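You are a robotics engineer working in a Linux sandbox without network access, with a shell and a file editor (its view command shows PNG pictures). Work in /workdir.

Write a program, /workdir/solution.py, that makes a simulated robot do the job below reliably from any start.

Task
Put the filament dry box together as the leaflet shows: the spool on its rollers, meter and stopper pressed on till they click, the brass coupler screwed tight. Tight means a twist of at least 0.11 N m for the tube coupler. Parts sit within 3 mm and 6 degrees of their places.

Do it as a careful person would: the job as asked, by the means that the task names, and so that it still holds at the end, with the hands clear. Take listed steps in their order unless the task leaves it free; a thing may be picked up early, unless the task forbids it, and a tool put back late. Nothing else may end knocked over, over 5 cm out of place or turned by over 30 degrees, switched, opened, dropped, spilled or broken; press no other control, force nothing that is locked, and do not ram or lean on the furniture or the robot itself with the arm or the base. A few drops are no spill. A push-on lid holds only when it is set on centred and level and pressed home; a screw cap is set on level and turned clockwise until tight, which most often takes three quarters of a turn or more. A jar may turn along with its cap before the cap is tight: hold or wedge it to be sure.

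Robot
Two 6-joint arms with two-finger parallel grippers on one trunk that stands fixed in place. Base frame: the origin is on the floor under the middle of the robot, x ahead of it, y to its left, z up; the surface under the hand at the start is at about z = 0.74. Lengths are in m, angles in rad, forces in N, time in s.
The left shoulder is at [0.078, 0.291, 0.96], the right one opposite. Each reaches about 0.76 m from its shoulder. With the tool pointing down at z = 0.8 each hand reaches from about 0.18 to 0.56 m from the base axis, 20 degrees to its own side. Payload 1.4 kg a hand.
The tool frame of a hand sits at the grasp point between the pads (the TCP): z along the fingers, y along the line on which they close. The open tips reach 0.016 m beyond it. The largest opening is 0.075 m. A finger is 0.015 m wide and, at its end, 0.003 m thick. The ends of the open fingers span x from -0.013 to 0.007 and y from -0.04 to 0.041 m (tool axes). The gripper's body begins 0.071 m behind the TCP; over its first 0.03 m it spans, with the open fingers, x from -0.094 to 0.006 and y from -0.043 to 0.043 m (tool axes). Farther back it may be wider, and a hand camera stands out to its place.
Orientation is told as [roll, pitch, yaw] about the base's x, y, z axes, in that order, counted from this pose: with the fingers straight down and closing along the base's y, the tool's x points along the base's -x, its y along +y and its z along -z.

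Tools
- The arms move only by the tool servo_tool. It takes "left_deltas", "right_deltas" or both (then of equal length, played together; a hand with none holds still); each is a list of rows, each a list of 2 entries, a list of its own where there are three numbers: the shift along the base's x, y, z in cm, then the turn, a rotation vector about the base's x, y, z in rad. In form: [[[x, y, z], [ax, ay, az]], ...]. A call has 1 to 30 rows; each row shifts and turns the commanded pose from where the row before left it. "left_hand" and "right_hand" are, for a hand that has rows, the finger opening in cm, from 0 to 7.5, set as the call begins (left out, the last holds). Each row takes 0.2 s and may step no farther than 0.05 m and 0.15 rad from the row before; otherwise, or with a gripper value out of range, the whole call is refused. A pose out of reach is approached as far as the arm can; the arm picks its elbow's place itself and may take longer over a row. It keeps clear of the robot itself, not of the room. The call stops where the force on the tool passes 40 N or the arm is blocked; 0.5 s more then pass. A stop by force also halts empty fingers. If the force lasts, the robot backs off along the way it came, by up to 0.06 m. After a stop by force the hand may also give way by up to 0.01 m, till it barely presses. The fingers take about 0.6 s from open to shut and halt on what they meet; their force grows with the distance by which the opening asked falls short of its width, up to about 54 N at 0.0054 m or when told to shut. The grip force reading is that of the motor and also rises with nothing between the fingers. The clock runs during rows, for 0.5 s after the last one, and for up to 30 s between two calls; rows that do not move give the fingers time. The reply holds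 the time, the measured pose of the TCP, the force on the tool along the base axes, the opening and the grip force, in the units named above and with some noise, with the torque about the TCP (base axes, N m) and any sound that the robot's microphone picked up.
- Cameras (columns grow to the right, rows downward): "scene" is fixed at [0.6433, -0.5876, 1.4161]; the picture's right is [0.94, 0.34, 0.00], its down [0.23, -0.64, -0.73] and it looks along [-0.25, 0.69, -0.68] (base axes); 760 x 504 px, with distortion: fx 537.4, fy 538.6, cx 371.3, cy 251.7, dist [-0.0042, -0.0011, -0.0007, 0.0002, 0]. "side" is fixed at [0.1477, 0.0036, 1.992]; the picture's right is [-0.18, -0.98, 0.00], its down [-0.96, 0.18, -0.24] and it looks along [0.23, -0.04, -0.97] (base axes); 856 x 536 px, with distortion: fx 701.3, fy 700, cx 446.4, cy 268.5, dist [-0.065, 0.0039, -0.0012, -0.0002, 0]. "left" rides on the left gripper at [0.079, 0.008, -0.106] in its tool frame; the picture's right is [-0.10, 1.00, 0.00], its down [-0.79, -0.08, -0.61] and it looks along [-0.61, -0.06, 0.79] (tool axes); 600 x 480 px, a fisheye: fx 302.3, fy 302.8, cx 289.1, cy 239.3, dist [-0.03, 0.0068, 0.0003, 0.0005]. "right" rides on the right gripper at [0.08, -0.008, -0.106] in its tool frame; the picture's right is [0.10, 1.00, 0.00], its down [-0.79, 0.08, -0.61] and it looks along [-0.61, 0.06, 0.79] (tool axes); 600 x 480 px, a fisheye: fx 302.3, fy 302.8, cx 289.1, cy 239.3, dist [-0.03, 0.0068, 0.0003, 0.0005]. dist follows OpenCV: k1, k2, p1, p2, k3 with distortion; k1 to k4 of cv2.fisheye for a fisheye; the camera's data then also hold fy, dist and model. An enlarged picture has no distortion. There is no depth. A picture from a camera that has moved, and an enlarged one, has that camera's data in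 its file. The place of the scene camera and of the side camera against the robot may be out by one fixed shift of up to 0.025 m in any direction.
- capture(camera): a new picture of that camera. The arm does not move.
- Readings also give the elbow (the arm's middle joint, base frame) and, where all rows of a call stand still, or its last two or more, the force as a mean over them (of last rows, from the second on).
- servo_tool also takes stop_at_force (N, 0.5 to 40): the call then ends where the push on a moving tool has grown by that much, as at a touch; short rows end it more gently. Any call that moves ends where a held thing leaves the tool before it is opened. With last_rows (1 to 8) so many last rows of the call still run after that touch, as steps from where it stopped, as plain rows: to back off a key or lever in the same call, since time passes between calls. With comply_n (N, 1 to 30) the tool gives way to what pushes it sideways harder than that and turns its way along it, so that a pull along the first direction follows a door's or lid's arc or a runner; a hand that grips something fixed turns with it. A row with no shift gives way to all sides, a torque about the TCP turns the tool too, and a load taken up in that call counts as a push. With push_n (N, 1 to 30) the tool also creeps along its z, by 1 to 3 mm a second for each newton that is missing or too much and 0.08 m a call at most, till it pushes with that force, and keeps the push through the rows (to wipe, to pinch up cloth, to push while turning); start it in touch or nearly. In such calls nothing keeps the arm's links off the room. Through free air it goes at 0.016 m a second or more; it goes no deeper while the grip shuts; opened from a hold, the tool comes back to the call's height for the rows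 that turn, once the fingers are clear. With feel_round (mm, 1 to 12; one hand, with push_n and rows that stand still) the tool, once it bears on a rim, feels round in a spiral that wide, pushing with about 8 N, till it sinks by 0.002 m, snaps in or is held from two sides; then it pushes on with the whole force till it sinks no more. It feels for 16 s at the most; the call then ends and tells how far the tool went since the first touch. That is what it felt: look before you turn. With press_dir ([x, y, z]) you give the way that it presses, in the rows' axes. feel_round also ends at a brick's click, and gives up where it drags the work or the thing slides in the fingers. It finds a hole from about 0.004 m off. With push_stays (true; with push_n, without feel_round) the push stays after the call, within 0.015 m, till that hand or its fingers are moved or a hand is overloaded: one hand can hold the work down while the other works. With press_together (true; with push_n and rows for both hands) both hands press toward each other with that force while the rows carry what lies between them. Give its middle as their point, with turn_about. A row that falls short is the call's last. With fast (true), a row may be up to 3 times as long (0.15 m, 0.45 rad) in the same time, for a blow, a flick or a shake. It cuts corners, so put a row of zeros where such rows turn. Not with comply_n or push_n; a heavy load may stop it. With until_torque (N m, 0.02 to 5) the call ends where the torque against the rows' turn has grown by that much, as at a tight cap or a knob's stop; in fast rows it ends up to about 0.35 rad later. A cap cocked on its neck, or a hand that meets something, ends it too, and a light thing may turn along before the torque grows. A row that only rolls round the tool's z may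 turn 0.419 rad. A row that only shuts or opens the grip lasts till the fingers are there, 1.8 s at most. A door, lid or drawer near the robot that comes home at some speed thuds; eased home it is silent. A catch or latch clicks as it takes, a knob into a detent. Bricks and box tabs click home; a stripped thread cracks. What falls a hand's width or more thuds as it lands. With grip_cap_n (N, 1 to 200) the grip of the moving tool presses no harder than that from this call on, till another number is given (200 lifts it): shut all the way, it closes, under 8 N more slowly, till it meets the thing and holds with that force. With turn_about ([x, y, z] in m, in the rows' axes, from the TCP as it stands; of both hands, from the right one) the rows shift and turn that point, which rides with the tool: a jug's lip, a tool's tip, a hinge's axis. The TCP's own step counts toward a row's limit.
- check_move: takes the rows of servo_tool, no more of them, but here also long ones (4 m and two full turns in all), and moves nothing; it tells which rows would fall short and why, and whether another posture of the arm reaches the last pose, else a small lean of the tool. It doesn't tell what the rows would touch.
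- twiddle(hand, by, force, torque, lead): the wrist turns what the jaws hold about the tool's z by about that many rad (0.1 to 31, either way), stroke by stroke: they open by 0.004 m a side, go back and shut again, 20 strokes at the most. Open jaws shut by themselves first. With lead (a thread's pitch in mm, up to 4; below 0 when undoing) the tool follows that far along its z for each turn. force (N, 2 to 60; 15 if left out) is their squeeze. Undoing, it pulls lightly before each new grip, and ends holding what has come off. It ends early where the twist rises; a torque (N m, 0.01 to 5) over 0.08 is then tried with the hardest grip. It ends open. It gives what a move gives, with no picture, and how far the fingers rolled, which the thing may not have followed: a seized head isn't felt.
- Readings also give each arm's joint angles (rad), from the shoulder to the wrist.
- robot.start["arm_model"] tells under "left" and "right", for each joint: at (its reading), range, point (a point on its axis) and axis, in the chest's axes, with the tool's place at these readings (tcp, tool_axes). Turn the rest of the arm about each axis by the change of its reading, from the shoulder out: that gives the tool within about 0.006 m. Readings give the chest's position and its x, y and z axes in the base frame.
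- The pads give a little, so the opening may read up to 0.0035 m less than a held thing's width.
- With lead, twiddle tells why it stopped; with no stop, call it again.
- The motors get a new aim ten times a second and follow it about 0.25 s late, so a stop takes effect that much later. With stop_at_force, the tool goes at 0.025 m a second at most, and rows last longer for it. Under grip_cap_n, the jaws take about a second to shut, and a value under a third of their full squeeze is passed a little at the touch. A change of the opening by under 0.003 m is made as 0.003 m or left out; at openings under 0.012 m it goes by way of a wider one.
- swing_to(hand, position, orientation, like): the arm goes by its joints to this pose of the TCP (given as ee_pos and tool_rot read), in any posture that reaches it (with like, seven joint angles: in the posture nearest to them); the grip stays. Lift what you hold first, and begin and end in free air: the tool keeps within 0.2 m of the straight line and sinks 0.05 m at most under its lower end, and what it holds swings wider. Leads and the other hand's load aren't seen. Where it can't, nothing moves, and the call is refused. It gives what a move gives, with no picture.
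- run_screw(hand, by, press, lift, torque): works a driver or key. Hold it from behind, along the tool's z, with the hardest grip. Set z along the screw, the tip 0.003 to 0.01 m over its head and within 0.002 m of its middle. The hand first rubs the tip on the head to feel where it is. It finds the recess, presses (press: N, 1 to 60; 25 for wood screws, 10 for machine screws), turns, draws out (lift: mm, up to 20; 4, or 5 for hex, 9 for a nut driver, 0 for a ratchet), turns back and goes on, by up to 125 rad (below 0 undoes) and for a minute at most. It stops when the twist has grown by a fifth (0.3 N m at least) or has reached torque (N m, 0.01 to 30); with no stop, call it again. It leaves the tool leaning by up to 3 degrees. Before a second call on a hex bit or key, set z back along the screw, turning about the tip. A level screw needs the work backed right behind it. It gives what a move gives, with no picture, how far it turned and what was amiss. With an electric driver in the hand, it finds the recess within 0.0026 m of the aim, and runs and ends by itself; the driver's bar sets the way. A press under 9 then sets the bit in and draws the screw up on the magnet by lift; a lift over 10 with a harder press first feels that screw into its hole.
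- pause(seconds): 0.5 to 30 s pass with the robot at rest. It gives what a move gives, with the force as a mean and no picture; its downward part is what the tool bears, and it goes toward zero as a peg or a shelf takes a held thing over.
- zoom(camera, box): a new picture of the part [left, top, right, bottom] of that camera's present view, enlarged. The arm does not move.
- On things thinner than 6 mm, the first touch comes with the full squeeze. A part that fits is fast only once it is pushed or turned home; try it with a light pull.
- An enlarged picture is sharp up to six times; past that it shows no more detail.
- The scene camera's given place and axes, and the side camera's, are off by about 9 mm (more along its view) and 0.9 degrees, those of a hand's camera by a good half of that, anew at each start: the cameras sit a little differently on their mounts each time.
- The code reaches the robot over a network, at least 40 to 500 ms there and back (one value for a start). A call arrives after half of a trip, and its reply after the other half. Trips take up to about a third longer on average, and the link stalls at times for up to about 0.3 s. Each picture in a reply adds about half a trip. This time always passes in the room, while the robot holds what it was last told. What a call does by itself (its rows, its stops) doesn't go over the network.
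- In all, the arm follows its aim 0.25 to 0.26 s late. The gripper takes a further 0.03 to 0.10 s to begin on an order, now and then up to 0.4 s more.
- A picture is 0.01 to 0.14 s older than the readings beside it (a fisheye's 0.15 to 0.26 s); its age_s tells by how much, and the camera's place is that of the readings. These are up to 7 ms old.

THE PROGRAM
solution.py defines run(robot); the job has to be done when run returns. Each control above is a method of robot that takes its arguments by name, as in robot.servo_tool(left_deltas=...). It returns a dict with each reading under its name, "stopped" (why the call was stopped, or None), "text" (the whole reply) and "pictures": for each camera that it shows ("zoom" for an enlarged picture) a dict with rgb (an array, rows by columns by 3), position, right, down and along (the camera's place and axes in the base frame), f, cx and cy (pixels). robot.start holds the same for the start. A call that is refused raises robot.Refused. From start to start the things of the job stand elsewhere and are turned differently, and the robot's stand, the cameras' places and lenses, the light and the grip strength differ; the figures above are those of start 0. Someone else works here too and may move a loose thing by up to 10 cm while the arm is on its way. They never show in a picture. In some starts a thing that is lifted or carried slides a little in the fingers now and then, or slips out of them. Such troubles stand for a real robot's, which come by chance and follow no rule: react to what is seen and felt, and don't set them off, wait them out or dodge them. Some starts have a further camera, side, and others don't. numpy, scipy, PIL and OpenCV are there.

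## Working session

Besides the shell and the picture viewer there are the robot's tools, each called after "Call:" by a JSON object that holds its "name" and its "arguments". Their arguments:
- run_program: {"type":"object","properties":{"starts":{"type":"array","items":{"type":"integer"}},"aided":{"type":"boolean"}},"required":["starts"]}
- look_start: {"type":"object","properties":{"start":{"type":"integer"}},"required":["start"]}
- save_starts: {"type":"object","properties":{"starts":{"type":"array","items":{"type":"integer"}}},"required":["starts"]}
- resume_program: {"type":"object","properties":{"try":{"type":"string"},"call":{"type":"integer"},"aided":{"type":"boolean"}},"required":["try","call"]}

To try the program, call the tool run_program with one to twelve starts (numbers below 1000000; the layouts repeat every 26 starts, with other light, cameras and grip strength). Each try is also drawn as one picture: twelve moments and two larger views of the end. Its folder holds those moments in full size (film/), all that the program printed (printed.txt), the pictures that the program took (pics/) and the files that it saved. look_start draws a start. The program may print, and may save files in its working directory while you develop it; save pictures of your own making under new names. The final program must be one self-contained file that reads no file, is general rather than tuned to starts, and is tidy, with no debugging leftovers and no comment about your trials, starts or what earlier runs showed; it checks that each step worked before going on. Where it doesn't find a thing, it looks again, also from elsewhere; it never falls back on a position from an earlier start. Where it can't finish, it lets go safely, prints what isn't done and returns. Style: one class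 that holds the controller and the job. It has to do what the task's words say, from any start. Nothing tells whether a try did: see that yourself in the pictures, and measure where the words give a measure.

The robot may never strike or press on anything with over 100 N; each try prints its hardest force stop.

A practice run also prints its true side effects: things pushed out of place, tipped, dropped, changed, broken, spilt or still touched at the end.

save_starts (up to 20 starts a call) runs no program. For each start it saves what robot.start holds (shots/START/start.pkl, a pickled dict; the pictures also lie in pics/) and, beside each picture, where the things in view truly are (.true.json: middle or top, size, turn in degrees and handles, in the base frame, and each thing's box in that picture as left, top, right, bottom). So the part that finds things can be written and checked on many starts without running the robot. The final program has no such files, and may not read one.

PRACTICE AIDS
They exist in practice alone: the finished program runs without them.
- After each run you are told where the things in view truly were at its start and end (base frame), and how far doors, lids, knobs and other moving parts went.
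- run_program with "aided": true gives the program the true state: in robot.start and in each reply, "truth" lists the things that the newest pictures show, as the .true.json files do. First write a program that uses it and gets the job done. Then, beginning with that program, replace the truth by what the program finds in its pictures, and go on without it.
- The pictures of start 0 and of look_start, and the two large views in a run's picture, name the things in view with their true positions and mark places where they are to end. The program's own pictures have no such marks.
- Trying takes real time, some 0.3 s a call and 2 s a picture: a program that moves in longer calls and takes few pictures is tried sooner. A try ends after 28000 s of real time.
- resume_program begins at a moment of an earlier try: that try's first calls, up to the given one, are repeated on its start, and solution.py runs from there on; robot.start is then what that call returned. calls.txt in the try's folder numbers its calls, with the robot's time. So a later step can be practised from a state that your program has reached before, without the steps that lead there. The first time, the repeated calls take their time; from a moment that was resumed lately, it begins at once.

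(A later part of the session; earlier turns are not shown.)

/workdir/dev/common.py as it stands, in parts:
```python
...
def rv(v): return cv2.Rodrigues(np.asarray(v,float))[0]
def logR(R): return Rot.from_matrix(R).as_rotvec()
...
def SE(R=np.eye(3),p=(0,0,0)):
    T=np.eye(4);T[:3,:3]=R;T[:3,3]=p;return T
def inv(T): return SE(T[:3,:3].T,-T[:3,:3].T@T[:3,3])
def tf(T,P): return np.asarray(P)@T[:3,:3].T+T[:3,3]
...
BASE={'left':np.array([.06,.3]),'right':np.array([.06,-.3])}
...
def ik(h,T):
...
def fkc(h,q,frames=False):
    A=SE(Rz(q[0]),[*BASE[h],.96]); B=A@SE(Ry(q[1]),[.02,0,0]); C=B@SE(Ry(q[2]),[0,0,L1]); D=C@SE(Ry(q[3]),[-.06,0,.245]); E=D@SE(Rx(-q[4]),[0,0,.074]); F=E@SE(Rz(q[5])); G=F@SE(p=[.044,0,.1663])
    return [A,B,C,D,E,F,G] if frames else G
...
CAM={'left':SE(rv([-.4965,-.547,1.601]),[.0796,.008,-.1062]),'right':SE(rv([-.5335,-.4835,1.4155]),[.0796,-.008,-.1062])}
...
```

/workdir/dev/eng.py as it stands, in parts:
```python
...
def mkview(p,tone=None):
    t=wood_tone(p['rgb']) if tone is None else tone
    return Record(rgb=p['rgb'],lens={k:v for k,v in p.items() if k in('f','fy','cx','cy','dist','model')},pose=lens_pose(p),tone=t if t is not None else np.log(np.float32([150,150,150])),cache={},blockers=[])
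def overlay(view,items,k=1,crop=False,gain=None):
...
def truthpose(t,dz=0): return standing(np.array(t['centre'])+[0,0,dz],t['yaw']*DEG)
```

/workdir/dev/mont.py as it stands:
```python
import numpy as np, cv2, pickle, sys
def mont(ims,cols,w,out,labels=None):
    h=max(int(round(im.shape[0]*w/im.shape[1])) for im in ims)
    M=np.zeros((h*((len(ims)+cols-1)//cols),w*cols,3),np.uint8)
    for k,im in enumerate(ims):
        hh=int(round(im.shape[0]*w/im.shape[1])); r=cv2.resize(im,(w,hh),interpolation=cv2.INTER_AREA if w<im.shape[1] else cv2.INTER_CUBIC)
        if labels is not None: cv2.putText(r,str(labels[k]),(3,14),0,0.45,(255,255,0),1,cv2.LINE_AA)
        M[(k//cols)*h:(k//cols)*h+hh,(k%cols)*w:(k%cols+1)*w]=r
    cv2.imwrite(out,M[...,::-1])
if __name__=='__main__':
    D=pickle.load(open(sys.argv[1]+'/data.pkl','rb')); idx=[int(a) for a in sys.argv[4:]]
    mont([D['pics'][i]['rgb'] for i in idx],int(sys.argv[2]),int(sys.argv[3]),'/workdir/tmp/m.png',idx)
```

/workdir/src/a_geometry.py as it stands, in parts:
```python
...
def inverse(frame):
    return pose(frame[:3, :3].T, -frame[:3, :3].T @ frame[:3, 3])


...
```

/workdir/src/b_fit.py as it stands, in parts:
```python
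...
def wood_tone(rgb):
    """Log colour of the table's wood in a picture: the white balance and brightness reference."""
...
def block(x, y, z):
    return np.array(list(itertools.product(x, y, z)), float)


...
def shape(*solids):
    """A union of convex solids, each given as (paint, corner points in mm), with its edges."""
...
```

```bash
cd /workdir && grep -E '^(go|pause|ramp|down|stop|zero|up|push|\[| \[)' runs/009_start0/printed.txt | sed 's/  */ /g' | cut -c1-170
```

```text
go 6.1 lag [ 2.6 21.6 12.3 -23.3 -9.4 -26. ] p [ 329. -128.4 889.9] F [-0.4, -0.3, 0.6] [0.0, 0.08, -0.01] 
[[-0.9 -0.5 0. 0.3]
 [-0.5 0.9 0. -0.1]
 [-0. 0. -1. 0.9]
 [ 0. 0. 0. 1. ]] [0.329, -0.1284, 0.8899] [0.01, -0.01, 0.495] [0.555, 0.384, 0.0, 1.724, 1.021, 1.56, 0.058]
pause 8.8 lag [ 2.7 22.6 10.6 -11.7 -10.1 -7.9] p [ 331.3 -127.8 889.4] F [0.0, -0.2, 1.2] [0.01, 0.04, 0.0] 
ramp 9.7 lag [ 3.3 23.6 10.6 -7.8 -6.4 -3.3] p [ 329.8 -128.2 887.7] F [-0.4, 0.2, 1.6] [-0.01, 0.05, 0.0] 
ramp 10.5 lag [ 4.1 24.5 7.4 -2.4 -3.8 -0.5] p [ 327.6 -128.8 885.3] F [-0.1, -0.2, 1.4] [0.01, 0.02, -0.02] 
ramp 11.4 lag [ 6. 24.6 10.3 -0.4 -0.1 3.4] p [ 326.6 -129.3 884. ] F [0.5, 0.4, 1.7] [0.04, 0.02, 0.03] 
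ramp 12.2 lag [ 7.3 20.9 13.6 1.1 3.5 6.7] p [ 325.2 -129.8 881.7] F [0.0, -0.2, 1.5] [0.02, -0.02, 0.04] 
ramp 13.2 lag [ 4.1 24.7 5.6 6.3 7. 9.5] p [ 321.2 -130.2 879.3] F [0.1, -0.6, 1.6] [-0.01, 0.0, -0.04] 
ramp 14.0 lag [ 6.2 25.7 5.9 9. 10.6 12.7] p [ 319.7 -131.1 877.8] F [-0.9, -0.4, 0.8] [-0.03, 0.0, 0.05] 
ramp 14.9 lag [ 7.6 24.2 7.5 12.9 14.1 13. ] p [ 318.4 -131.4 875.8] F [0.0, -1.3, 0.4] [0.0, -0.04, 0.02] 
ramp 16.0 lag [ 7.1 24.4 7.9 17.5 17.4 9.5] p [ 316.6 -131.1 874. ] F [0.5, -1.0, 1.5] [-0.03, -0.07, 0.04] 
ramp 16.8 lag [ 9.3 21.4 8.1 14.6 13.4 13.8] p [ 313. -131.9 871.8] F [0.1, -1.2, 0.6] [-0.03, -0.08, 0.02] 
ramp 17.7 lag [ 8.8 25.7 3.2 17.5 16.2 9.4] p [ 309.6 -132.5 870.4] F [0.3, -0.2, 1.0] [-0.01, -0.01, 0.04] 
ramp 18.6 lag [ 9.8 19.4 8.7 12.8 12. 12.5] p [ 306.6 -132.4 868.4] F [0.0, -0.9, 0.6] [-0.01, -0.04, -0.02] 
ramp 19.5 lag [ 9.3 21. 11.4 12.7 14.9 11. ] p [ 304.6 -132.3 867.8] F [1.1, -0.3, 1.6] [-0.02, -0.07, 0.05] 
pause 22.1 lag [ 8.8 20.6 10.6 11.9 14.7 10.6] p [ 304.1 -132.4 867.6] F [0.7, -0.5, 0.7] [-0.02, -0.05, 0.07] 
ramp 23.0 lag [ 7.2 17.4 5.8 7.9 10.8 6.9] p [ 304. -132.6 867.7] F [-0.7, -0.6, 1.1] [-0.01, -0.03, 0.04] 
ramp 23.8 lag [ 5. 13.2 2.5 3.2 8.7 2.7] p [ 304.2 -132.8 867.8] F [0.1, -0.6, 0.7] [0.0, -0.01, 0.03] 
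ramp 24.7 lag [ 3.8 9. -1.1 -0.9 4.8 -0.5] p [ 304.4 -133. 867.8] F [-1.3, -0.1, 2.0] [0.02, -0.06, 0.05] 
ramp 25.6 lag [ 1.8 5.9 -5.7 -4.3 1.1 -2.5] p [ 304.5 -133.1 867.9] F [-0.9, -1.3, -1.0] [0.01, 0.02, 0.0] 
ramp 26.4 lag [ 1.3 2.7 -10. -5.9 -1.8 -7. ] p [ 305.3 -133.3 867.9] F [0.2, -0.6, 0.0] [0.02, 0.05, -0.04] 
ramp 27.3 lag [ 0.3 -2. -12.6 -10.6 -5.7 -10. ] p [ 305.7 -133.5 868. ] F [-1.6, 0.0, 0.1] [0.0, 0.04, -0.01] 
ramp 28.1 lag [ 0.6 -6.7 -15.2 -14.4 -9.1 -8.7] p [ 306.6 -134.1 868. ] F [-2.2, -1.5, -1.0] [-0.02, 0.05, -0.07] 
ramp 29.0 lag [ -1.1 -8.6 -18.8 -10. -12.3 -11.5] p [ 308.7 -133.1 868.1] F [0.3, 0.0, -0.4] [0.01, 0.06, -0.05] 
ramp 29.9 lag [ -3.2 -12.7 -21.9 -8.2 -10.5 -10.6] p [ 310.7 -133.2 867.8] F [-0.3, 0.3, -1.4] [-0.01, 0.05, -0.05] 
ramp 30.7 lag [ -3.5 -17.5 -12.7 -12.9 -10.8 -15. ] p [ 314.8 -131.9 869.9] F [0.5, -0.1, -1.1] [0.02, 0.04, -0.02] 
ramp 31.7 lag [ -5.3 -21.1 -14.6 -12.5 -14.7 -6.8] p [ 316.6 -131.5 870.1] F [-0.5, 0.4, 0.4] [-0.01, 0.08, -0.04] 
ramp 32.5 lag [ -7.4 -23.8 -17.4 -8.4 -12.1 -7.9] p [ 319.3 -131.2 870.2] F [0.4, 1.4, -1.9] [0.0, 0.08, -0.05] 
ramp 33.4 lag [ -5.4 -28.9 -17.9 -10.7 -16.8 -8.9] p [ 321.2 -131.5 870.4] F [0.1, -0.5, -1.8] [0.01, 0.04, -0.04] 
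ramp 34.2 lag [ -6.9 -29.8 -19.4 -9.8 -11.3 -11.4] p [ 324.1 -131.8 871.5] F [0.4, 0.5, -1.8] [0.03, 0.01, -0.04] 
pause 36.9 lag [ -6.4 -28.8 -17.8 -10.3 -11.2 -11. ] p [ 324.6 -131.7 872.1] F [-0.4, 0.4, -1.0] [0.03, 0.02, -0.03] 
ramp 37.7 lag [ -4.8 -24.7 -13.9 -6.3 -7.2 -7.3] p [ 324.5 -131.6 872.1] F [-0.1, 0.5, -1.7] [-0.03, 0.02, -0.03] 
ramp 38.6 lag [ -2.6 -21.6 -8.6 -4.6 -5.3 -2.2] p [ 324.2 -131.5 872.2] F [0.6, 0.1, -0.9] [0.0, 0.02, 0.01] 
ramp 39.5 lag [ -2.5 -18.5 -3.8 -0.6 -0.3 0.9] p [ 324.1 -131. 872.1] F [0.8, 0.5, -0.7] [0.03, 0.01, -0.04] 
ramp 40.3 lag [ 0.6 -14.9 0.4 1.7 1.6 5. ] p [ 323.8 -131.2 872.1] F [-0.1, 0.8, -0.3] [0.0, -0.03, 0.04] 
ramp 41.2 lag [-1.4 -9.5 1.7 8. 5.6 7.1] p [ 322.9 -130.2 871.9] F [0.8, 0.8, -0.5] [0.01, -0.03, 0.06] 
ramp 42.0 lag [ 1.9 -5.1 5.5 11.8 7.6 11.3] p [ 322.9 -130.3 872. ] F [1.5, 1.5, 0.5] [-0.01, -0.04, 0.01] 
ramp 42.9 lag [ 2.9 -2.3 7.9 12.8 11.4 14.3] p [ 321.5 -130.7 871.5] F [1.7, 0.9, 0.0] [-0.06, -0.07, 0.06] 
ramp 43.9 lag [ 2.9 1. 7.8 14.6 13. 16.4] p [ 319.3 -130.8 870.7] F [1.6, 0.7, 0.5] [-0.02, -0.1, 0.01] 
ramp 44.8 lag [ 4.1 5.3 8.4 14.9 13.5 16.5] p [ 317.1 -131. 870.4] F [1.3, 1.1, 0.6] [-0.02, -0.05, 0.04] 
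ramp 45.9 lag [ 6.2 9.3 11.3 12.5 11.6 11.7] p [ 314.8 -130.9 870.6] F [1.2, -0.2, -0.1] [-0.01, -0.04, 0.04] 
ramp 46.7 lag [ 7.8 11.5 15.7 12.8 15.9 10.3] p [ 313.9 -131.1 870.4] F [1.1, -0.7, 1.0] [0.01, -0.1, 0.04] 
ramp 47.6 lag [ 9. 16.8 10. 15.6 14.3 13.6] p [ 310.4 -131.9 869.2] F [0.6, -0.4, 1.7] [-0.01, -0.04, 0.01] 
ramp 48.4 lag [ 8.1 20.1 8.8 16.7 17.2 10.8] p [ 307.6 -132.1 868.3] F [-0.5, -1.2, 1.1] [-0.03, -0.05, 0.04] 
ramp 49.5 lag [ 8. 23.1 6. 17. 15. 10.8] p [ 303.9 -132.3 867.2] F [-0.7, -0.8, 0.0] [0.02, -0.06, 0.05] 
pause 52.1 lag [ 6.8 20.1 5.6 12.6 13.9 6.6] p [ 302.3 -132.5 866.6] F [-0.2, -0.6, 1.3] [0.02, -0.03, 0.03] 
go 53.8 lag [-11.2 24.5 10.3 -23.5 -11.8 -15.8] p [ 348.7 -123.3 800.5] F [0.0, 0.6, 0.8] [0.03, 0.04, 0.0] 
down 55.1 lag [-10.2 24.3 10.8 -10. -10.6 -11.8] p [ 352.1 -122.1 797. ] F [-0.6, 0.7, 1.8] [0.01, 0.03, -0.04] 
down 56.3 lag [-10.5 25.4 9.5 -9.7 -10.6 -12.1] p [ 351.9 -122.1 794.1] F [-0.9, 0.3, 2.1] [0.03, 0.05, -0.05] 
down 57.6 lag [ -9.7 26. 5.6 -6.4 -10.6 -11.3] p [ 351.6 -122.6 790.5] F [-0.9, 0.5, 2.1] [0.04, 0.08, -0.03] 
down 58.9 lag [ -9. 23.8 9.2 -9.8 -10.6 -10.6] p [ 352. -122.7 787.5] F [-1.4, 0.7, 1.4] [0.0, 0.09, -0.04] 
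down 60.1 lag [ -9.4 26.3 8.7 -9.8 -10.6 -11. ] p [ 352.2 -122.4 785.2] F [-0.8, -0.3, 2.1] [0.02, 0.03, -0.01] 
down 61.4 lag [ -8.6 25.2 7.1 -7.2 -10.6 -10.2] p [ 352.3 -122.7 781.5] F [-0.3, 1.2, 2.0] [0.04, 0.0, 0.0] 
down 62.6 lag [ -8.5 26.2 8.4 -9.4 -10.6 -10.1] p [ 352.5 -122.6 779.1] F [0.5, 0.0, 0.9] [0.04, 0.04, -0.04] 
down 63.9 lag [ -8.9 23.3 10.3 -8.4 -10.6 -10.5] p [ 352.9 -122.2 775.4] F [0.1, 1.0, 2.2] [0.01, 0.08, -0.03] 
down 65.2 lag [ -8.8 26.2 7.5 -8.6 -10.6 -10.3] p [ 352.5 -122.5 772.9] F [-1.4, 0.4, 1.5] [0.04, 0.02, -0.04] 
down 66.4 lag [ -8. 25.8 7.3 -7.9 -10.6 -9.6] p [ 352.7 -122.7 769.7] F [-0.2, -0.3, 2.5] [-0.01, 0.06, -0.07] 
down 67.7 lag [ -7.8 26.4 10.2 -11.5 -10.6 -9.4] p [ 353.2 -122.5 767.5] F [-0.3, -0.5, 1.6] [0.03, 0.04, -0.02] 
down 68.9 lag [ -8. 25. 8.9 -8.7 -10.6 -11.6] p [ 353.1 -122.4 763.7] F [0.4, 0.7, 2.2] [0.0, 0.08, 0.0] 
down 70.2 lag [ -7.4 28.3 7.1 -9.2 -9.6 -11. ] p [ 353.2 -122.8 761.5] F [0.4, 0.5, 4.4] [0.01, 0.02, 0.0] 
down 71.5 lag [ -7.4 35.2 8.2 -17.3 -9.6 -11. ] p [ 353.2 -122.8 761.2] F [-0.4, 0.8, 6.0] [0.01, 0.02, -0.02] 
down 72.7 lag [ -7.2 42.2 9.8 -25.8 -9.6 -10.8] p [ 353.3 -122.8 761. ] F [-0.3, -0.3, 8.2] [0.0, -0.03, -0.01] 
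down 74.0 lag [ -7.2 49.5 10.7 -34.1 -9.6 -10.8] p [ 353.3 -122.8 760.8] F [-2.2, 1.2, 9.9] [0.01, -0.04, 0.03] 
down 75.3 lag [ -7.2 56.6 11.5 -41.9 -9.6 -10.8] p [ 353.3 -122.8 760.5] F [-2.0, 1.6, 11.3] [0.04, -0.08, -0.02] 
down 76.5 lag [ -7.6 64.2 12.7 -51.7 -10.6 -11.2] p [ 353. -122.6 760.5] F [-2.4, -0.3, 13.4] [0.03, -0.04, -0.01] 
down 77.8 lag [ -7.6 71.5 13.2 -59.5 -10.6 -11.2] p [ 353. -122.6 760.2] F [-2.4, -0.1, 14.0] [0.0, -0.06, -0.01] 
down 79.0 lag [ -7.6 79.1 13.6 -67.4 -10.6 -11.2] p [ 353. -122.6 760. ] F [-3.3, -0.8, 16.2] [0.04, -0.07, 0.02] 
down 80.3 lag [ -7.6 86.2 13.7 -74.8 -10.6 -11.2] p [ 353. -122.6 759.6] F [-2.3, -1.0, 19.5] [0.06, -0.08, -0.03] 
down 81.6 lag [ -7.6 92.4 16.4 -85.6 -10.6 -11.2] p [ 353. -122.6 759.4] F [-3.5, -0.3, 19.7] [0.01, -0.08, -0.02] 
down 82.8 lag [ -7.6 98.3 18.9 -96.1 -10.6 -11.2] p [ 353. -122.6 759.1] F [-3.7, -1.0, 21.6] [0.02, -0.11, -0.03] 
down 84.1 lag [ -8. 105.9 20. -105.8 -10.7 -11.6] p [ 352.9 -122.5 759.1] F [-3.4, -0.3, 23.4] [0.03, -0.11, 0.0] 
down 85.4 lag [ -8.6 110.3 25.1 -119.2 -9.7 -12.2] p [ 352.9 -122.4 758.8] F [-4.3, -0.4, 25.5] [0.02, -0.08, 0.01] 
go 86.8 lag [ -6.2 -24.9 -6.7 24.7 -10.1 -9.8] p [ 347. -126.9 780. ] F [1.5, -0.1, -1.5] [0.05, -0.01, -0.02] 
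stop 89.6 lag [ -8.4 112. 15.6 -106.4 -11.6 -12. ] p [ 351.9 -122.7 762.4] F [-0.5, 0.5, 3.9] [0.01, -0.07, 0.01] stopped in row 11 (right hand): the force on the tool ch
stopped in row 11 (right hand): the force on the tool changed by as much as was asked; the commanded pose now lies on the row's line, as far along as the tool got
zero 90.8 lag [ -8.4 112.2 15.7 -106.7 -11.6 -12. ] p [ 351.9 -122.7 762.5] F [-1.0, -0.2, 1.4] [-0.05, -0.02, 0.02] 
up 92.3 lag [ -7.4 71. 21.1 -100.8 -12.1 -11. ] p [ 345.8 -126.7 780.1] F [-1.1, 1.0, -2.9] [0.01, 0.01, -0.02] 
push 95.1 lag [ -9.1 23.3 17.2 -5.2 -11.4 -12.7] p [ 356.2 -119.9 760.3] F [-1.4, -0.7, 13.5] [0.04, -0.05, 0.02] 
zero 96.4 lag [ -9.1 23.3 17.2 -5.2 -11.4 -12.7] p [ 356.2 -119.9 760.3] F [-2.5, -0.9, 14.6] [0.01, -0.05, -0.02] 
up 97.9 lag [ -8.1 -66.8 -21. 81. -12.1 -9.7] p [ 347.1 -125.7 771.9] F [0.7, 0.3, -2.7] [0.03, -0.03, -0.01] 
```

```bash
cd /workdir
python3 - <<'E'
import pickle,numpy as np
K=pickle.load(open('tmp/kin.pkl','rb'))
print(type(K), K.keys() if hasattr(K,'keys') else len(K))
k=list(K.keys())[0] if hasattr(K,'keys') else 0
print(type(K[k]),len(K[k])); print(K[k][0] if isinstance(K[k],(list,tuple)) else K[k])
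E
```

```text
<class 'dict'> dict_keys([(1, 'left'), (1, 'right'), (8, 'left'), (8, 'right'), (16, 'left'), (16, 'right')])
<class 'list'> 22
(array([[-0.85449089,  0.28182111,  0.43637389,  0.3585    ],
       [ 0.22548403,  0.95800242, -0.17716746,  0.1229    ],
       [-0.46797678, -0.05299264, -0.88215051,  0.9753    ],
       [ 0.        ,  0.        ,  0.        ,  1.        ]]), array([[-0.8793663 ,  0.24482687,  0.40838059,  0.35860429],
       [ 0.20430321,  0.96872442, -0.1408304 ,  0.12990963],
       [-0.43008732, -0.04040804, -0.90188253,  0.97034235],
       [ 0.        ,  0.        ,  0.        ,  1.        ]]), array([[-0.84687483,  0.26964927,  0.45835826,  0.3556222 ],
       [ 0.21037474,  0.96147595, -0.17693631,  0.12337148],
       [-0.48841119, -0.05341591, -0.87097718,  0.97425559],
       [ 0.        ,  0.        ,  0.        ,  1.        ]]), np.float32(0.7513966), {'stopped': None, 'text': "t: 16.7\nleft_ee_pos: [0.3585, 0.1229, 0.9753]\nleft_tool_rot: [-0.06, -0.487, -0.258]\nleft_ft_force: [2.8, -2.3, 2.5]\nleft_mean force: [3.18, -1.53, 1.25]\nleft_wrist_torque: [0.01, 0.02, -0.06]\nleft_opening: 0.075\nleft_finger_force: 0.1\nleft_joint angles: [0.539, 0.003, 0.0, 1.871, 0.782, 1.644, 0.248]\nleft_elbow: [0.078, 0.2889, 1.224]\nright_ee_pos: [0.2506, -0.5022, 0.9761]\nright_tool_rot: [-0.01, 0.011, -0.787]\nright_ft_force: [2.4, -1.3, 0.0]\nright_mean force: [1.73, -1.15, -0.02]\nright_wrist_torque: [-0.04, 0.0, -0.03]\nright_opening: 0.075\nright_finger_force: 0.0\nright_joint angles: [-0.806, 0.199, 0.0, 1.625, 1.328, 1.581, -0.019]\nright_elbow: [0.1101, -0.3519, 1.2191]\nleft joints allow a turn about the tool's z of: [2.443, -1.745]\nchest position: [-0.0, -0.0, 0.96]\nchest axes: [[1.0, 0.0, 0.0], [0.0, 1.0, 0.0], [0.0, 0.0, 1.0]]",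 't': 16.7, 'left_ee_pos': [0.3585, 0.1229, 0.9753], 'left_tool_rot': [-0.06, -0.487, -0.258], 'left_ft_force': [2.8, -2.3, 2.5], 'left_mean force': [3.18, -1.53, 1.25], 'left_wrist_torque': [0.01, 0.02, -0.06], 'left_opening': 0.075, 'left_finger_force': 0.1, 'left_joint angles': [0.539, 0.003, 0.0, 1.871, 0.782, 1.644, 0.248], 'left_elbow': [0.078, 0.2889, 1.224], 'right_ee_pos': [0.2506, -0.5022, 0.9761], 'right_tool_rot': [-0.01, 0.011, -0.787], 'right_ft_force': [2.4, -1.3, 0.0], 'right_mean force': [1.73, -1.15, -0.02], 'right_wrist_torque': [-0.04, 0.0, -0.03], 'right_opening': 0.075, 'right_finger_force': 0.0, 'right_joint angles': [-0.806, 0.199, 0.0, 1.625, 1.328, 1.581, -0.019], 'right_elbow': [0.1101, -0.3519, 1.2191], "left joints allow a turn about the tool's z of": [2.443, -1.745], 'chest position': [-0.0, -0.0, 0.96], 'chest axes': [[1.0, 0.0, 0.0], [0.0, 1.0, 0.0], [0.0, 0.0, 1.0]], 'truth': [{'name': 'roller base', 'centre': [0.443, 0.008, 0.76], 'size': [0.204, 0.096, 0.029], 'yaw': -89.0, 'tilt': 0, 'foot_top_z': [0.746, 0.775]}, {'name': 'spool roller', 'centre': [0.35, -0.192, 0.758], 'size': [0.021, 0.073, 0.021], 'yaw': 84.0, 'tilt': 8, 'foot_top_z': [0.744, 0.772]}, {'name': 'desiccant cartridge', 'centre': [0.535, -0.031, 0.775], 'size': [0.022, 0.05, 0.058], 'yaw': -39.0, 'tilt': 0, 'foot_top_z': [0.746, 0.804]}, {'name': 'spool roller', 'centre': [0.363, -0.267, 0.756], 'size': [0.021, 0.073, 0.021], 'yaw': -100.0, 'tilt': 11, 'foot_top_z': [0.744, 0.769]}, {'name': 'desiccant cartridge', 'centre': [0.218, -0.053, 0.751], 'size': [0.022, 0.05, 0.058], 'yaw': 44.0, 'tilt': 90, 'foot_top_z': [0.74, 0.762]}, {'name': 'sample spool', 'centre': [0.451, -0.317, 0.8], 'size': [0.12, 0.044, 0.12], 'yaw': 51.0, 'tilt': 45, 'foot_top_z': [0.715, 0.885]},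 {'name': 'clear hood', 'centre': [0.464, 0.2, 0.829], 'size': [0.198, 0.088, 0.167], 'yaw': -4.0, 'tilt': 0, 'foot_top_z': [0.746, 0.913]}, {'name': 'humidity meter', 'centre': [0.282, 0.122, 0.754], 'size': [0.041, 0.041, 0.016], 'yaw': -3.0, 'tilt': 0, 'foot_top_z': [0.746, 0.762]}, {'name': 'outlet stopper', 'centre': [0.53, 0.104, 0.754], 'size': [0.017, 0.017, 0.016], 'yaw': -149.0, 'tilt': 0, 'foot_top_z': [0.746, 0.761]}, {'name': 'tube coupler', 'centre': [0.292, 0.019, 0.755], 'size': [0.022, 0.022, 0.018], 'yaw': -153.0, 'tilt': 0, 'foot_top_z': [0.746, 0.764]}, {'name': 'dry box kit board', 'centre': [0.413, 0.008, 0.743], 'size': [0.57, 0.3, 0.006], 'yaw': -89.0, 'tilt': 0, 'foot_top_z': [0.74, 0.746]}, {'name': 'blue t-shirt', 'centre': [0.438, -0.502, 0.777], 'corners': [[0.317, -0.482, 0.745], [0.409, -0.591, 0.762], [0.547, -0.52, 0.78], [0.424, -0.394, 0.758]], 'top_z': 0.845, 'own_corners': [[0.414, -0.531, 0.745], [0.425, -0.472, 0.745], [0.408, -0.412, 0.745], [0.484, -0.547, 0.745]], 'lies_open': 0.19, 'neck': [0.452, -0.475, 0.804]}, {'name': 'shirt basket', 'centre': [0.43, -0.492, 0.77], 'size': [0.23, 0.29, 0.06], 'yaw': -90.0, 'tilt': 0, 'foot_top_z': [0.74, 0.8]}, {'name': 'folded blue t-shirt', 'centre': [0.405, 0.445, 0.771], 'size': [0.189, 0.229, 0.021], 'yaw': -89.0, 'tilt': 0, 'foot_top_z': [0.761, 0.782]}, {'name': 'roller rest', 'centre': [0.34, -0.189, 0.752], 'size': [0.096, 0.068, 0.012], 'yaw': -90.0, 'tilt': 0, 'foot_top_z': [0.746, 0.758]}, {'name': 'folded blue t-shirt', 'centre': [0.415, 0.45, 0.75], 'size': [0.189, 0.229, 0.021], 'yaw': -91.0, 'tilt': 0, 'foot_top_z': [0.738, 0.762]}]})
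```

```bash
cd /workdir && cat > tmp/cal.py <<'E'
import sys; sys.path.insert(0,'dev')
from common import *
np.set_printoptions(suppress=True,precision=2,linewidth=190)
K=pickle.load(open('tmp/kin.pkl','rb'))
def jac(h,q):
    F=fkc(h,q,True); ax=[F[0][:3,2],F[1][:3,1],F[2][:3,1],F[3][:3,1],-F[4][:3,0],F[5][:3,2]]; p=F[6][:3,3]
    return np.array([np.r_[np.cross(a,p-f[:3,3]),a] for a,f in zip(ax,F)]).T,F
def nud(T,s): return SE(rv(s[3:])@T[:3,:3],T[:3,3]+s[:3])
def model(h,q,lag,x):
    J,F=jac(h,q); w=F[4][:3,3]*.6+F[6][:3,3]*.4
    arm=np.array([0,*[np.cross(w-F[i][:3,3],[0,0,-1])@J[3:,i] for i in(1,2,3,4,5)]])
    T=fkc(h,q+x[:6]+x[18:24]*arm-x[24:30]*np.clip(lag/np.array([7,24,14,12,13,12])*1e3,-1,1))
    B=SE(p=[*BASE[h],.96]); return B@SE(rv(x[9:12]),x[6:9])@inv(B)@T@SE(rv(x[15:18]),x[12:15])
names=['joint','baseP','baseR','toolP','toolR','sag','lash']; grp=np.array([0]*6+[1]*3+[2]*3+[3]*3+[4]*3+[5]*6+[6]*6)
data=[]
for (s,h),L in K.items():
    L=[l for l in L if l[3]>0.5]; qs=[ik(h,l[0]) for l in L]; lags=[ik(h,l[2])-q for l,q in zip(L,qs)]
    def res(x):
        o=[]
        for l,q,g in zip(L,qs,lags):
            T=model(h,q,g,x)@CAM[h]; M=l[1]@CAM[h]
            Bp=np.array(l[4]['truth'][0]['centre']); D=M@inv(T)
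            o.append(np.r_[tf(D,Bp)-Bp,logR(D[:3,:3])])
        return np.ravel(o)
    x=np.zeros(30); sd=np.array([.04,.002,.004,.002,.008,.02,.002])[grp]; W=np.tile([1/.0008]*3+[1/.003]*3,len(L))
    for it in range(3):
        r=res(x); A=np.stack([r-res(x+1e-6*e) for e in np.eye(30)],1)/1e-6
        x=x+np.linalg.solve((A*W[:,None]).T@(A*W[:,None])+np.diag(sd**-2),(A*W[:,None]).T@(r*W)-x/sd**2)
    r=res(x); data.append((A,r+A@x)); print(s,h,len(L),'res',r.reshape(-1,6).std(0)*1000); print('   ',x*1000)
from scipy.optimize import minimize
def nll(p):
    e=np.exp(p); t=0
    for A,y in data:
        C=(A*e[grp]**2)@A.T+np.diag(np.tile([e[7]]*3+[e[8]]*3,len(y)//6)**2); Lc=np.linalg.cholesky(C)
        t+=np.log(np.diag(Lc)).sum()+.5*(np.linalg.solve(Lc,y)**2).sum()
    return t
o=minimize(nll,np.log([.04,.002,.004,.002,.008,.02,.002,.0008,.003]),method='L-BFGS-B'); print(dict(zip(names+['p','r'],np.round(np.exp(o.x)*1000,2))))
E
python3 tmp/cal.py
```

```text
1 left 20 res [0.51 0.66 0.94 4.4  3.33 2.29]
    [  4.32   6.67  12.94  32.92   5.51 -31.14   9.63   0.63  -0.89   1.05 -13.54   0.04  -0.01  -1.05  -1.88  -4.16  -7.22  -0.51   0.    10.49   9.91   2.81  10.65   4.88   3.62   0.67   0.47
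   0.84   2.85   1.18]
1 right 14 res [0.87 0.65 0.85 4.3  3.   1.91]
    [ 12.   -12.17   1.74 -27.36 -15.22   6.43  -4.25  -2.55   0.55   0.54   0.9    0.12   0.19   1.34  -3.04   5.54  -6.11  -0.68   0.    26.98  -0.96 -16.76   9.19   1.64   2.15   0.35  -0.31
  -0.15   1.47   0.61]
8 left 22 res [0.67 0.48 0.73 2.84 3.8  1.65]
    [-10.52  -4.55   5.59 -15.21  48.45   2.07  -2.22  -1.41  -2.17   2.85 -11.11  -0.11  -0.51  -0.83  -2.71  -2.87  -5.18   0.66   0.    20.02  11.11  27.13  28.31   0.13   3.1    1.43   0.56
   1.1    1.71   2.33]
8 right 22 res [0.42 0.4  0.52 4.33 3.5  1.68]
    [ -8.42   8.17  -0.76 -25.67  39.4  -11.27  -4.66  -3.78  -0.42  -2.19  -8.35  -0.08  -1.03   0.06  -2.93  -2.58  -2.23  -0.5    0.     0.61   9.44  21.7   -3.38   1.36   3.23   1.22   0.77
   1.41   1.76   3.  ]
16 left 18 res [0.84 1.02 0.84 4.48 3.9  2.17]
    [ 21.05  22.67  -0.66  59.69 -59.   -38.32  13.61   4.7   -1.35   1.8  -10.68   0.21   1.21   1.1   -2.46   0.24   0.6   -2.3    0.    -3.57  15.22  17.03  17.08   3.84   3.47   0.99   0.39
  -0.45   2.78   0.86]
16 right 22 res [0.49 0.66 0.63 3.96 3.05 2.31]
    [-0.29  7.5   2.26 13.44 -0.81 28.81  5.29 -0.47 -0.9   2.06 -8.97 -0.    1.54 -0.32 -3.06  0.68 -7.9   1.38  0.    7.16 11.27 11.42 24.14 -0.19  3.75 -0.05 -0.52  0.47  2.1   1.26]
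{'joint': np.float64(25.75), 'baseP': np.float64(6.47), 'baseR': np.float64(11.89), 'toolP': np.float64(1.07), 'toolR': np.float64(3.89), 'sag': np.float64(89.32), 'lash': np.float64(1.8), 'p': np.float64(0.69), 'r': np.float64(3.38)}
```

```bash
cd /workdir
python3 - <<'E'
import json,glob,pickle,numpy as np
for s in range(26):
    T={}
    for cam in('side','scene','left','right'):
        for t in json.load(open(f'shots/{s}/pics/000_{cam}.true.json'))['things']: T[t['name']]=t
    st=pickle.load(open(f'shots/{s}/start.pkl','rb'))
    f=lambda n:(f"{n.split()[-1]}({T[n]['centre'][0]:.3f},{T[n]['centre'][1]:.3f},{T[n]['yaw']:.0f})" if n in T else '')
    print(s,*[f(n) for n in('dry box kit board','roller base','dry box leaflet','shirt basket','roller rest','spool cradle')],st['left_ee_pos'],st['right_ee_pos'])
    if 'dry box leaflet' in T: L=T['dry box leaflet']
print(L); print(st['arm_model']['left']); print({k:v for k,v in st['pictures']['left'].items() if k!='rgb'})
E
```

```text
0 board(0.460,-0.050,-90) base(0.490,-0.050,-90)   rest(0.384,-0.245,-90) cradle(0.540,-0.250,-90) [0.2983, 0.1489, 0.9716] [0.3108, -0.1169, 0.9733]
1 board(0.413,0.008,-89) base(0.443,0.008,-89)   rest(0.340,-0.189,-90) cradle(0.497,-0.182,-89) [0.2911, 0.1613, 0.9732] [0.2648, -0.0682, 0.9759]
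2 board(0.460,0.000,-90) base(0.490,0.000,-90)  basket(0.480,-0.490,-90) rest(0.384,-0.195,-90)  [0.3309, 0.2132, 0.9732] [0.282, -0.4318, 0.9703]
3 board(0.447,0.003,-91) base(0.506,0.067,177)  basket(0.480,-0.492,-90) rest(0.369,-0.191,-91)  [0.3541, 0.2523, 0.9723] [0.2823, -0.43, 0.9968]
4 board(0.456,0.017,-88) base(0.486,0.018,-88)   rest(0.386,-0.180,-88) cradle(0.542,-0.181,-88) [0.329, 0.2199, 1.0032] [0.3198, -0.094, 0.9721]
5 board(0.401,0.003,-88) base(0.456,0.033,12)   rest(0.333,-0.195,-88) cradle(0.489,-0.194,-88) [0.2809, 0.1807, 1.0159] [0.2605, -0.0861, 1.0123]
6 board(0.426,-0.152,-90) base(0.456,-0.152,-90) leaflet(0.714,-0.043,-97)  rest(0.349,-0.347,-90) cradle(0.505,-0.352,-90) [0.2685, 0.0482, 0.975] [0.33, -0.2196, 0.9724]
7 board(0.455,0.048,-88) base(0.485,0.049,-88)  basket(0.479,-0.444,-90) rest(0.387,-0.150,-88)  [0.3377, 0.2055, 0.9732] [0.2739, -0.4489, 0.9704]
8 board(0.355,-0.046,-88) base(0.385,-0.045,-88) leaflet(0.676,-0.023,-98)  rest(0.284,-0.243,-88) cradle(0.440,-0.244,-88) [0.3113, 0.1212, 0.9736] [0.3407, -0.1996, 0.9733]
9 board(0.510,0.000,-90) base(0.563,0.040,-93)   rest(0.434,-0.195,-90) cradle(0.590,-0.200,-90) [0.2986, 0.1466, 0.9738] [0.3089, -0.1211, 0.9733]
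10 board(0.410,-0.050,-90) base(0.487,-0.064,120)  basket(0.430,-0.540,-90) rest(0.334,-0.245,-90)  [0.2969, 0.1518, 0.9722] [0.2692, -0.451, 1.0153]
11 board(0.462,0.012,-91) base(0.536,0.006,-85)   rest(0.381,-0.181,-91) cradle(0.537,-0.190,-91) [0.3073, 0.1252, 0.9731] [0.3105, -0.1162, 0.9727]
12 board(0.409,-0.144,-91) base(0.384,-0.154,-63)   rest(0.330,-0.337,-91) cradle(0.485,-0.345,-91) [0.2727, 0.011, 0.9755] [0.2942, -0.2678, 0.9712]
13 board(0.410,0.050,-90) base(0.437,0.079,91)  basket(0.430,-0.440,-90) rest(0.334,-0.145,-90)  [0.2998, 0.2583, 0.9721] [0.3006, -0.39, 0.9691]
14 board(0.357,0.001,-89) base(0.418,0.008,-175) leaflet(0.677,0.069,-85)  rest(0.286,-0.194,-89) cradle(0.441,-0.197,-89) [0.3061, 0.2533, 0.973] [0.3195, -0.0961, 0.974]
15 board(0.410,0.000,-90) base(0.440,0.000,-90) leaflet(0.718,0.007,-92)  rest(0.334,-0.195,-90) cradle(0.490,-0.200,-90) [0.297, 0.1531, 1.0247] [0.3149, -0.1048, 0.974]
16 board(0.445,-0.106,-89) base(0.475,-0.106,-89)  basket(0.480,-0.592,-90) rest(0.373,-0.303,-89) cradle(0.529,-0.305,-89) [0.2599, 0.0815, 1.0177] [0.2436, -0.4851, 0.9689]
17 board(0.416,-0.181,-88) base(0.446,-0.180,-88)   rest(0.348,-0.378,-88) cradle(0.504,-0.378,-88) [0.272, 0.0045, 0.9742] [0.2991, -0.2615, 0.9942]
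18 board(0.345,-0.034,-92) base(0.402,0.027,175) leaflet(0.678,-0.029,-82)  rest(0.264,-0.226,-92) cradle(0.420,-0.236,-92) [0.2902, 0.1693, 1.0261] [0.2667, -0.0635, 0.9712]
19 board(0.360,-0.050,-90) base(0.385,-0.014,-76) leaflet(0.683,0.000,-85)  rest(0.284,-0.245,-90) cradle(0.440,-0.250,-90) [0.341, 0.2021, 0.9717] [0.2647, -0.0871, 1.033]
20 board(0.450,-0.106,-92) base(0.480,-0.106,-92)  basket(0.480,-0.591,-90) rest(0.368,-0.298,-92)  [0.3169, 0.0958, 0.9744] [0.2563, -0.4667, 1.0145]
21 board(0.410,-0.100,-90) base(0.440,-0.100,-90) leaflet(0.705,-0.175,-89)  rest(0.334,-0.295,-90) cradle(0.490,-0.300,-90) [0.2679, 0.0546, 0.974] [0.2984, -0.1511, 1.0141]
22 board(0.393,-0.155,-93) base(0.454,-0.126,-9) leaflet(0.694,-0.151,-88)  rest(0.307,-0.346,-93) cradle(0.463,-0.358,-93) [0.2695, -0.0113, 0.977] [0.3245, -0.2835, 1.0152]
23 board(0.360,-0.060,-91) base(0.390,-0.061,-91) leaflet(0.644,-0.132,-90)  rest(0.281,-0.254,-91) cradle(0.437,-0.262,-91) [0.3061, 0.1293, 0.9734] [0.3082, -0.1284, 1.0034]
24 board(0.456,-0.096,-89) base(0.486,-0.096,-89)   rest(0.382,-0.292,-89) cradle(0.538,-0.295,-89) [0.2607, 0.0727, 0.9743] [0.3314, -0.2139, 0.9731]
25 board(0.462,-0.098,-89) base(0.492,-0.097,-89)   rest(0.388,-0.293,-89) cradle(0.544,-0.297,-89) [0.2997, 0.1485, 0.9979] [0.3066, -0.1421, 0.9777]
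{'name': 'dry box leaflet', 'centre': [0.644, -0.132, 0.873], 'size': [0.42, 0.193, 0.265], 'yaw': -90.0, 'tilt': 0, 'foot_top_z': [0.74, 1.005], 'box': [95, 255, 412, 457]}
{'at': [0.48887, 0.19059, 0.0, 1.54531, 1.40482, 1.56521, 0.48241], 'range': [[-2.58309, 3.01942], [-1.53589, 2.05949], [0.0, 0.0], [0.03491, 3.05433], [-1.53589, 1.53589], [0.03491, 3.10669], [-2.05949, 2.05949]], 'point': [[0.06, 0.3, -0.0409], [0.0776, 0.2906, 0.0], [0.0776, 0.2906, 0.0], [0.1218, 0.2671, 0.2592], [0.3439, 0.149, 0.2782], [0.3788, 0.1304, 0.2042], [0.3439, 0.1488, 0.1689]], 'axis': [[0.0, 0.0, -1.0], [0.4696, 0.8829, 0.0], [0.0, 0.0, 0.0], [0.4696, 0.8829, 0.0], [0.4696, 0.8829, 0.0], [0.8829, -0.4696, 0.0009], [0.0018, 0.0053, 1.0]], 'slides': [False, False, False, False, False, False, False], 'tcp': [0.2996, 0.1484, 0.0379], 'tool_axes': [[-1.0, 0.0063, 0.0018], [0.0063, 1.0, -0.0053], [-0.0018, -0.0053, -1.0]]}
{'position': array([0.2196, 0.1569, 1.1043]), 'right': array([ 0.1032,  0.9946, -0.0048]), 'down': array([ 0.7893, -0.079 ,  0.609 ]), 'along': array([ 0.6054, -0.0667, -0.7931]), 'f': 302.3, 'cx': 289.1, 'cy': 239.3, 'fy': 302.8, 'dist': array([-0.03  ,  0.0068,  0.0003,  0.0005]), 'model': 'fisheye', 'age_s': 0.165}
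```

```bash
cd /workdir && python3 - <<'E'
import sys; sys.path.insert(0,'dev')
from eng import *
for r in ('008_start1','008_start8','008_start16'):
    D=pickle.load(open(f'runs/{r}/data.pkl','rb'))
    for h in('left','right'):
        t=np.array([wood_tone(p['rgb']) for p in D['pics'] if p['tag']=='kin' and p['cam']==h])
        f=np.c_[t[:,0]-t[:,1],t[:,2]-t[:,1],t[:,1]]; print(r,h,f.mean(0),f.std(0),f.min(0),f.max(0))
D=pickle.load(open('runs/008_start8/data.pkl','rb'))
ims=[p['rgb'] for p in D['pics'] if p['tag']=='kin'][22:34]
mont(ims,4,450,'tmp/m.png')
E
```

```text
008_start1 left [-0.096  0.029  5.074] [0.005 0.007 0.049] [-0.102  0.015  4.99 ] [-0.084  0.038  5.176]
008_start1 right [-0.078  0.04   5.044] [0.022 0.011 0.059] [-0.11   0.02   4.942] [-0.048  0.065  5.198]
008_start8 left [-0.009  0.003  5.217] [0.013 0.014 0.057] [-0.03  -0.028  5.106] [0.021 0.024 5.328]
008_start8 right [-0.05   0.04   5.298] [0.009 0.012 0.044] [-0.065  0.019  5.215] [-0.025  0.061  5.384]
008_start16 left [-0.032  0.02   4.987] [0.016 0.011 0.054] [-0.067 -0.01   4.868] [-0.004  0.031  5.069]
008_start16 right [-0.078  0.011  5.084] [0.017 0.01  0.056] [-0.104 -0.021  4.984] [-0.05   0.026  5.193]
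```

View /workdir/tmp/m.png

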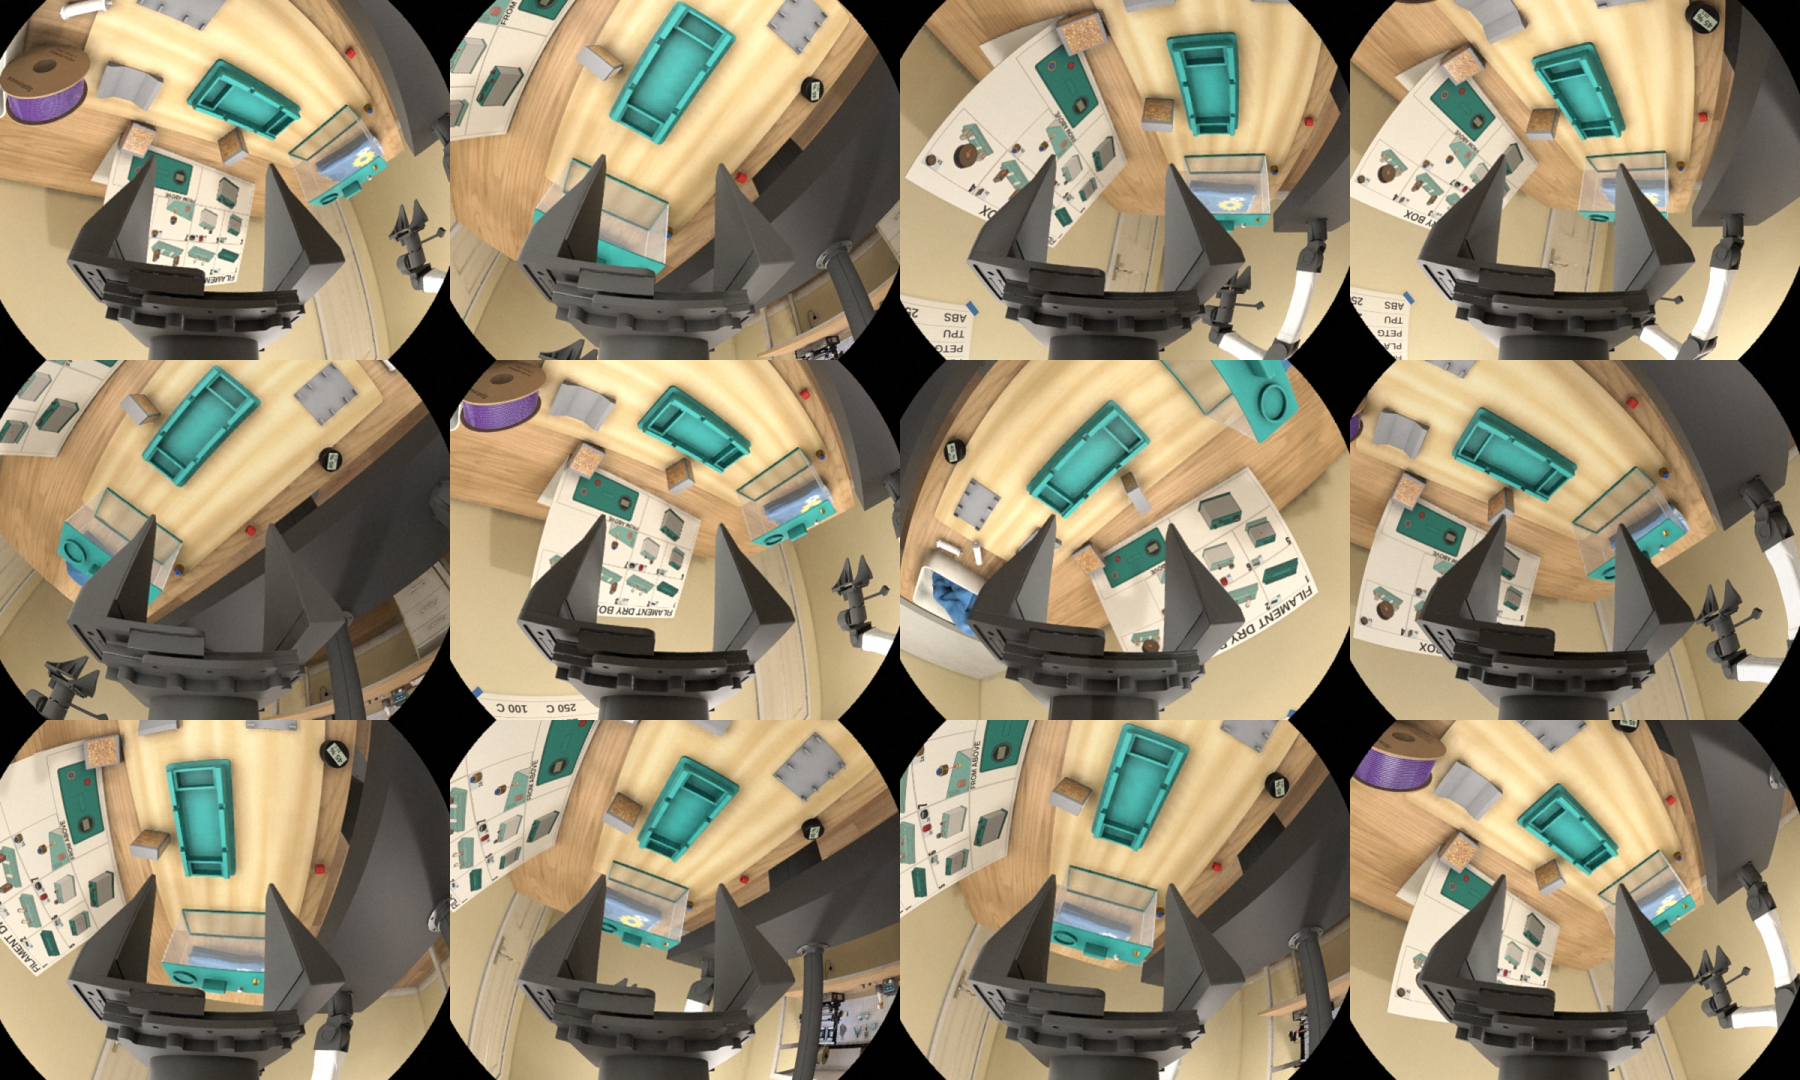

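```bash
cd /workdir && cat > tmp/stand.py <<'E'
import sys; sys.path.insert(0,'dev')
from eng import *
import common as cm
D=pickle.load(open('runs/008_start8/data.pkl','rb'))
K=pickle.load(open('tmp/kin.pkl','rb'))
ps=[p for p in D['pics'] if p['tag']=='kin']
V=[]
for p,l in zip(ps,K[(8,'left')]+K[(8,'right')]):
    v=mkview(p); B=truthpose(l[4]['truth'][0],-.0144); B[2,3]=.746
    r=fit(SHAPES['base'],B,[v],[.03]*3+[.1]*3,(25,15,8,4,2,1,1))
    v.pose=B@inverse(r.pose)@v.pose; V.append((v,r.support))
pickle.dump(V,open('tmp/v8.pkl','wb'))
print([round(float(s),2) for v,s in V]); print([t for p in ps for t in p['truth'] if t['name'] in('dry box leaflet',)][0],[t for p in ps for t in p['truth'] if t['name'] in('shirt basket',)][0])
E
python3 tmp/stand.py
cat > tmp/stand2.py <<'E'
import sys; sys.path.insert(0,'dev')
from eng import *
V=pickle.load(open('tmp/v8.pkl','rb'))
st=shape(('finger',block((-120,120),(-420,420),(850,900))))
ims=[overlay(V[i][0],[(st,np.eye(4))],1,gain=2.2) for i in(23,24,25,26,27,30,31,32,2,5,8,11)]
mont(ims,4,480,'tmp/m.png')
E
python3 tmp/stand2.py
```

```text
[0.55, 0.7, 0.62, 0.55, 0.67, 0.63, 0.51, 0.54, 0.67, 0.64, 0.75, 0.63, 0.64, 0.5, 0.54, 0.66, 0.56, 0.56, 0.6, 0.54, 0.62, 0.64, 0.59, 0.55, 0.65, 0.6, 0.59, 0.6, 0.71, 0.61, 0.71, 0.68, 0.56, 0.68, 0.55, 0.6, 0.71, 0.55, 0.61, 0.56, 0.57, 0.7, 0.57, 0.59]
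{'name': 'dry box leaflet', 'centre': [0.676, -0.023, 0.873], 'size': [0.42, 0.193, 0.265], 'yaw': -98.0, 'tilt': 0, 'foot_top_z': [0.74, 1.005]} {'name': 'shirt basket', 'centre': [0.38, -0.543, 0.77], 'size': [0.23, 0.29, 0.06], 'yaw': -90.0, 'tilt': 0, 'foot_top_z': [0.74, 0.8]}
```

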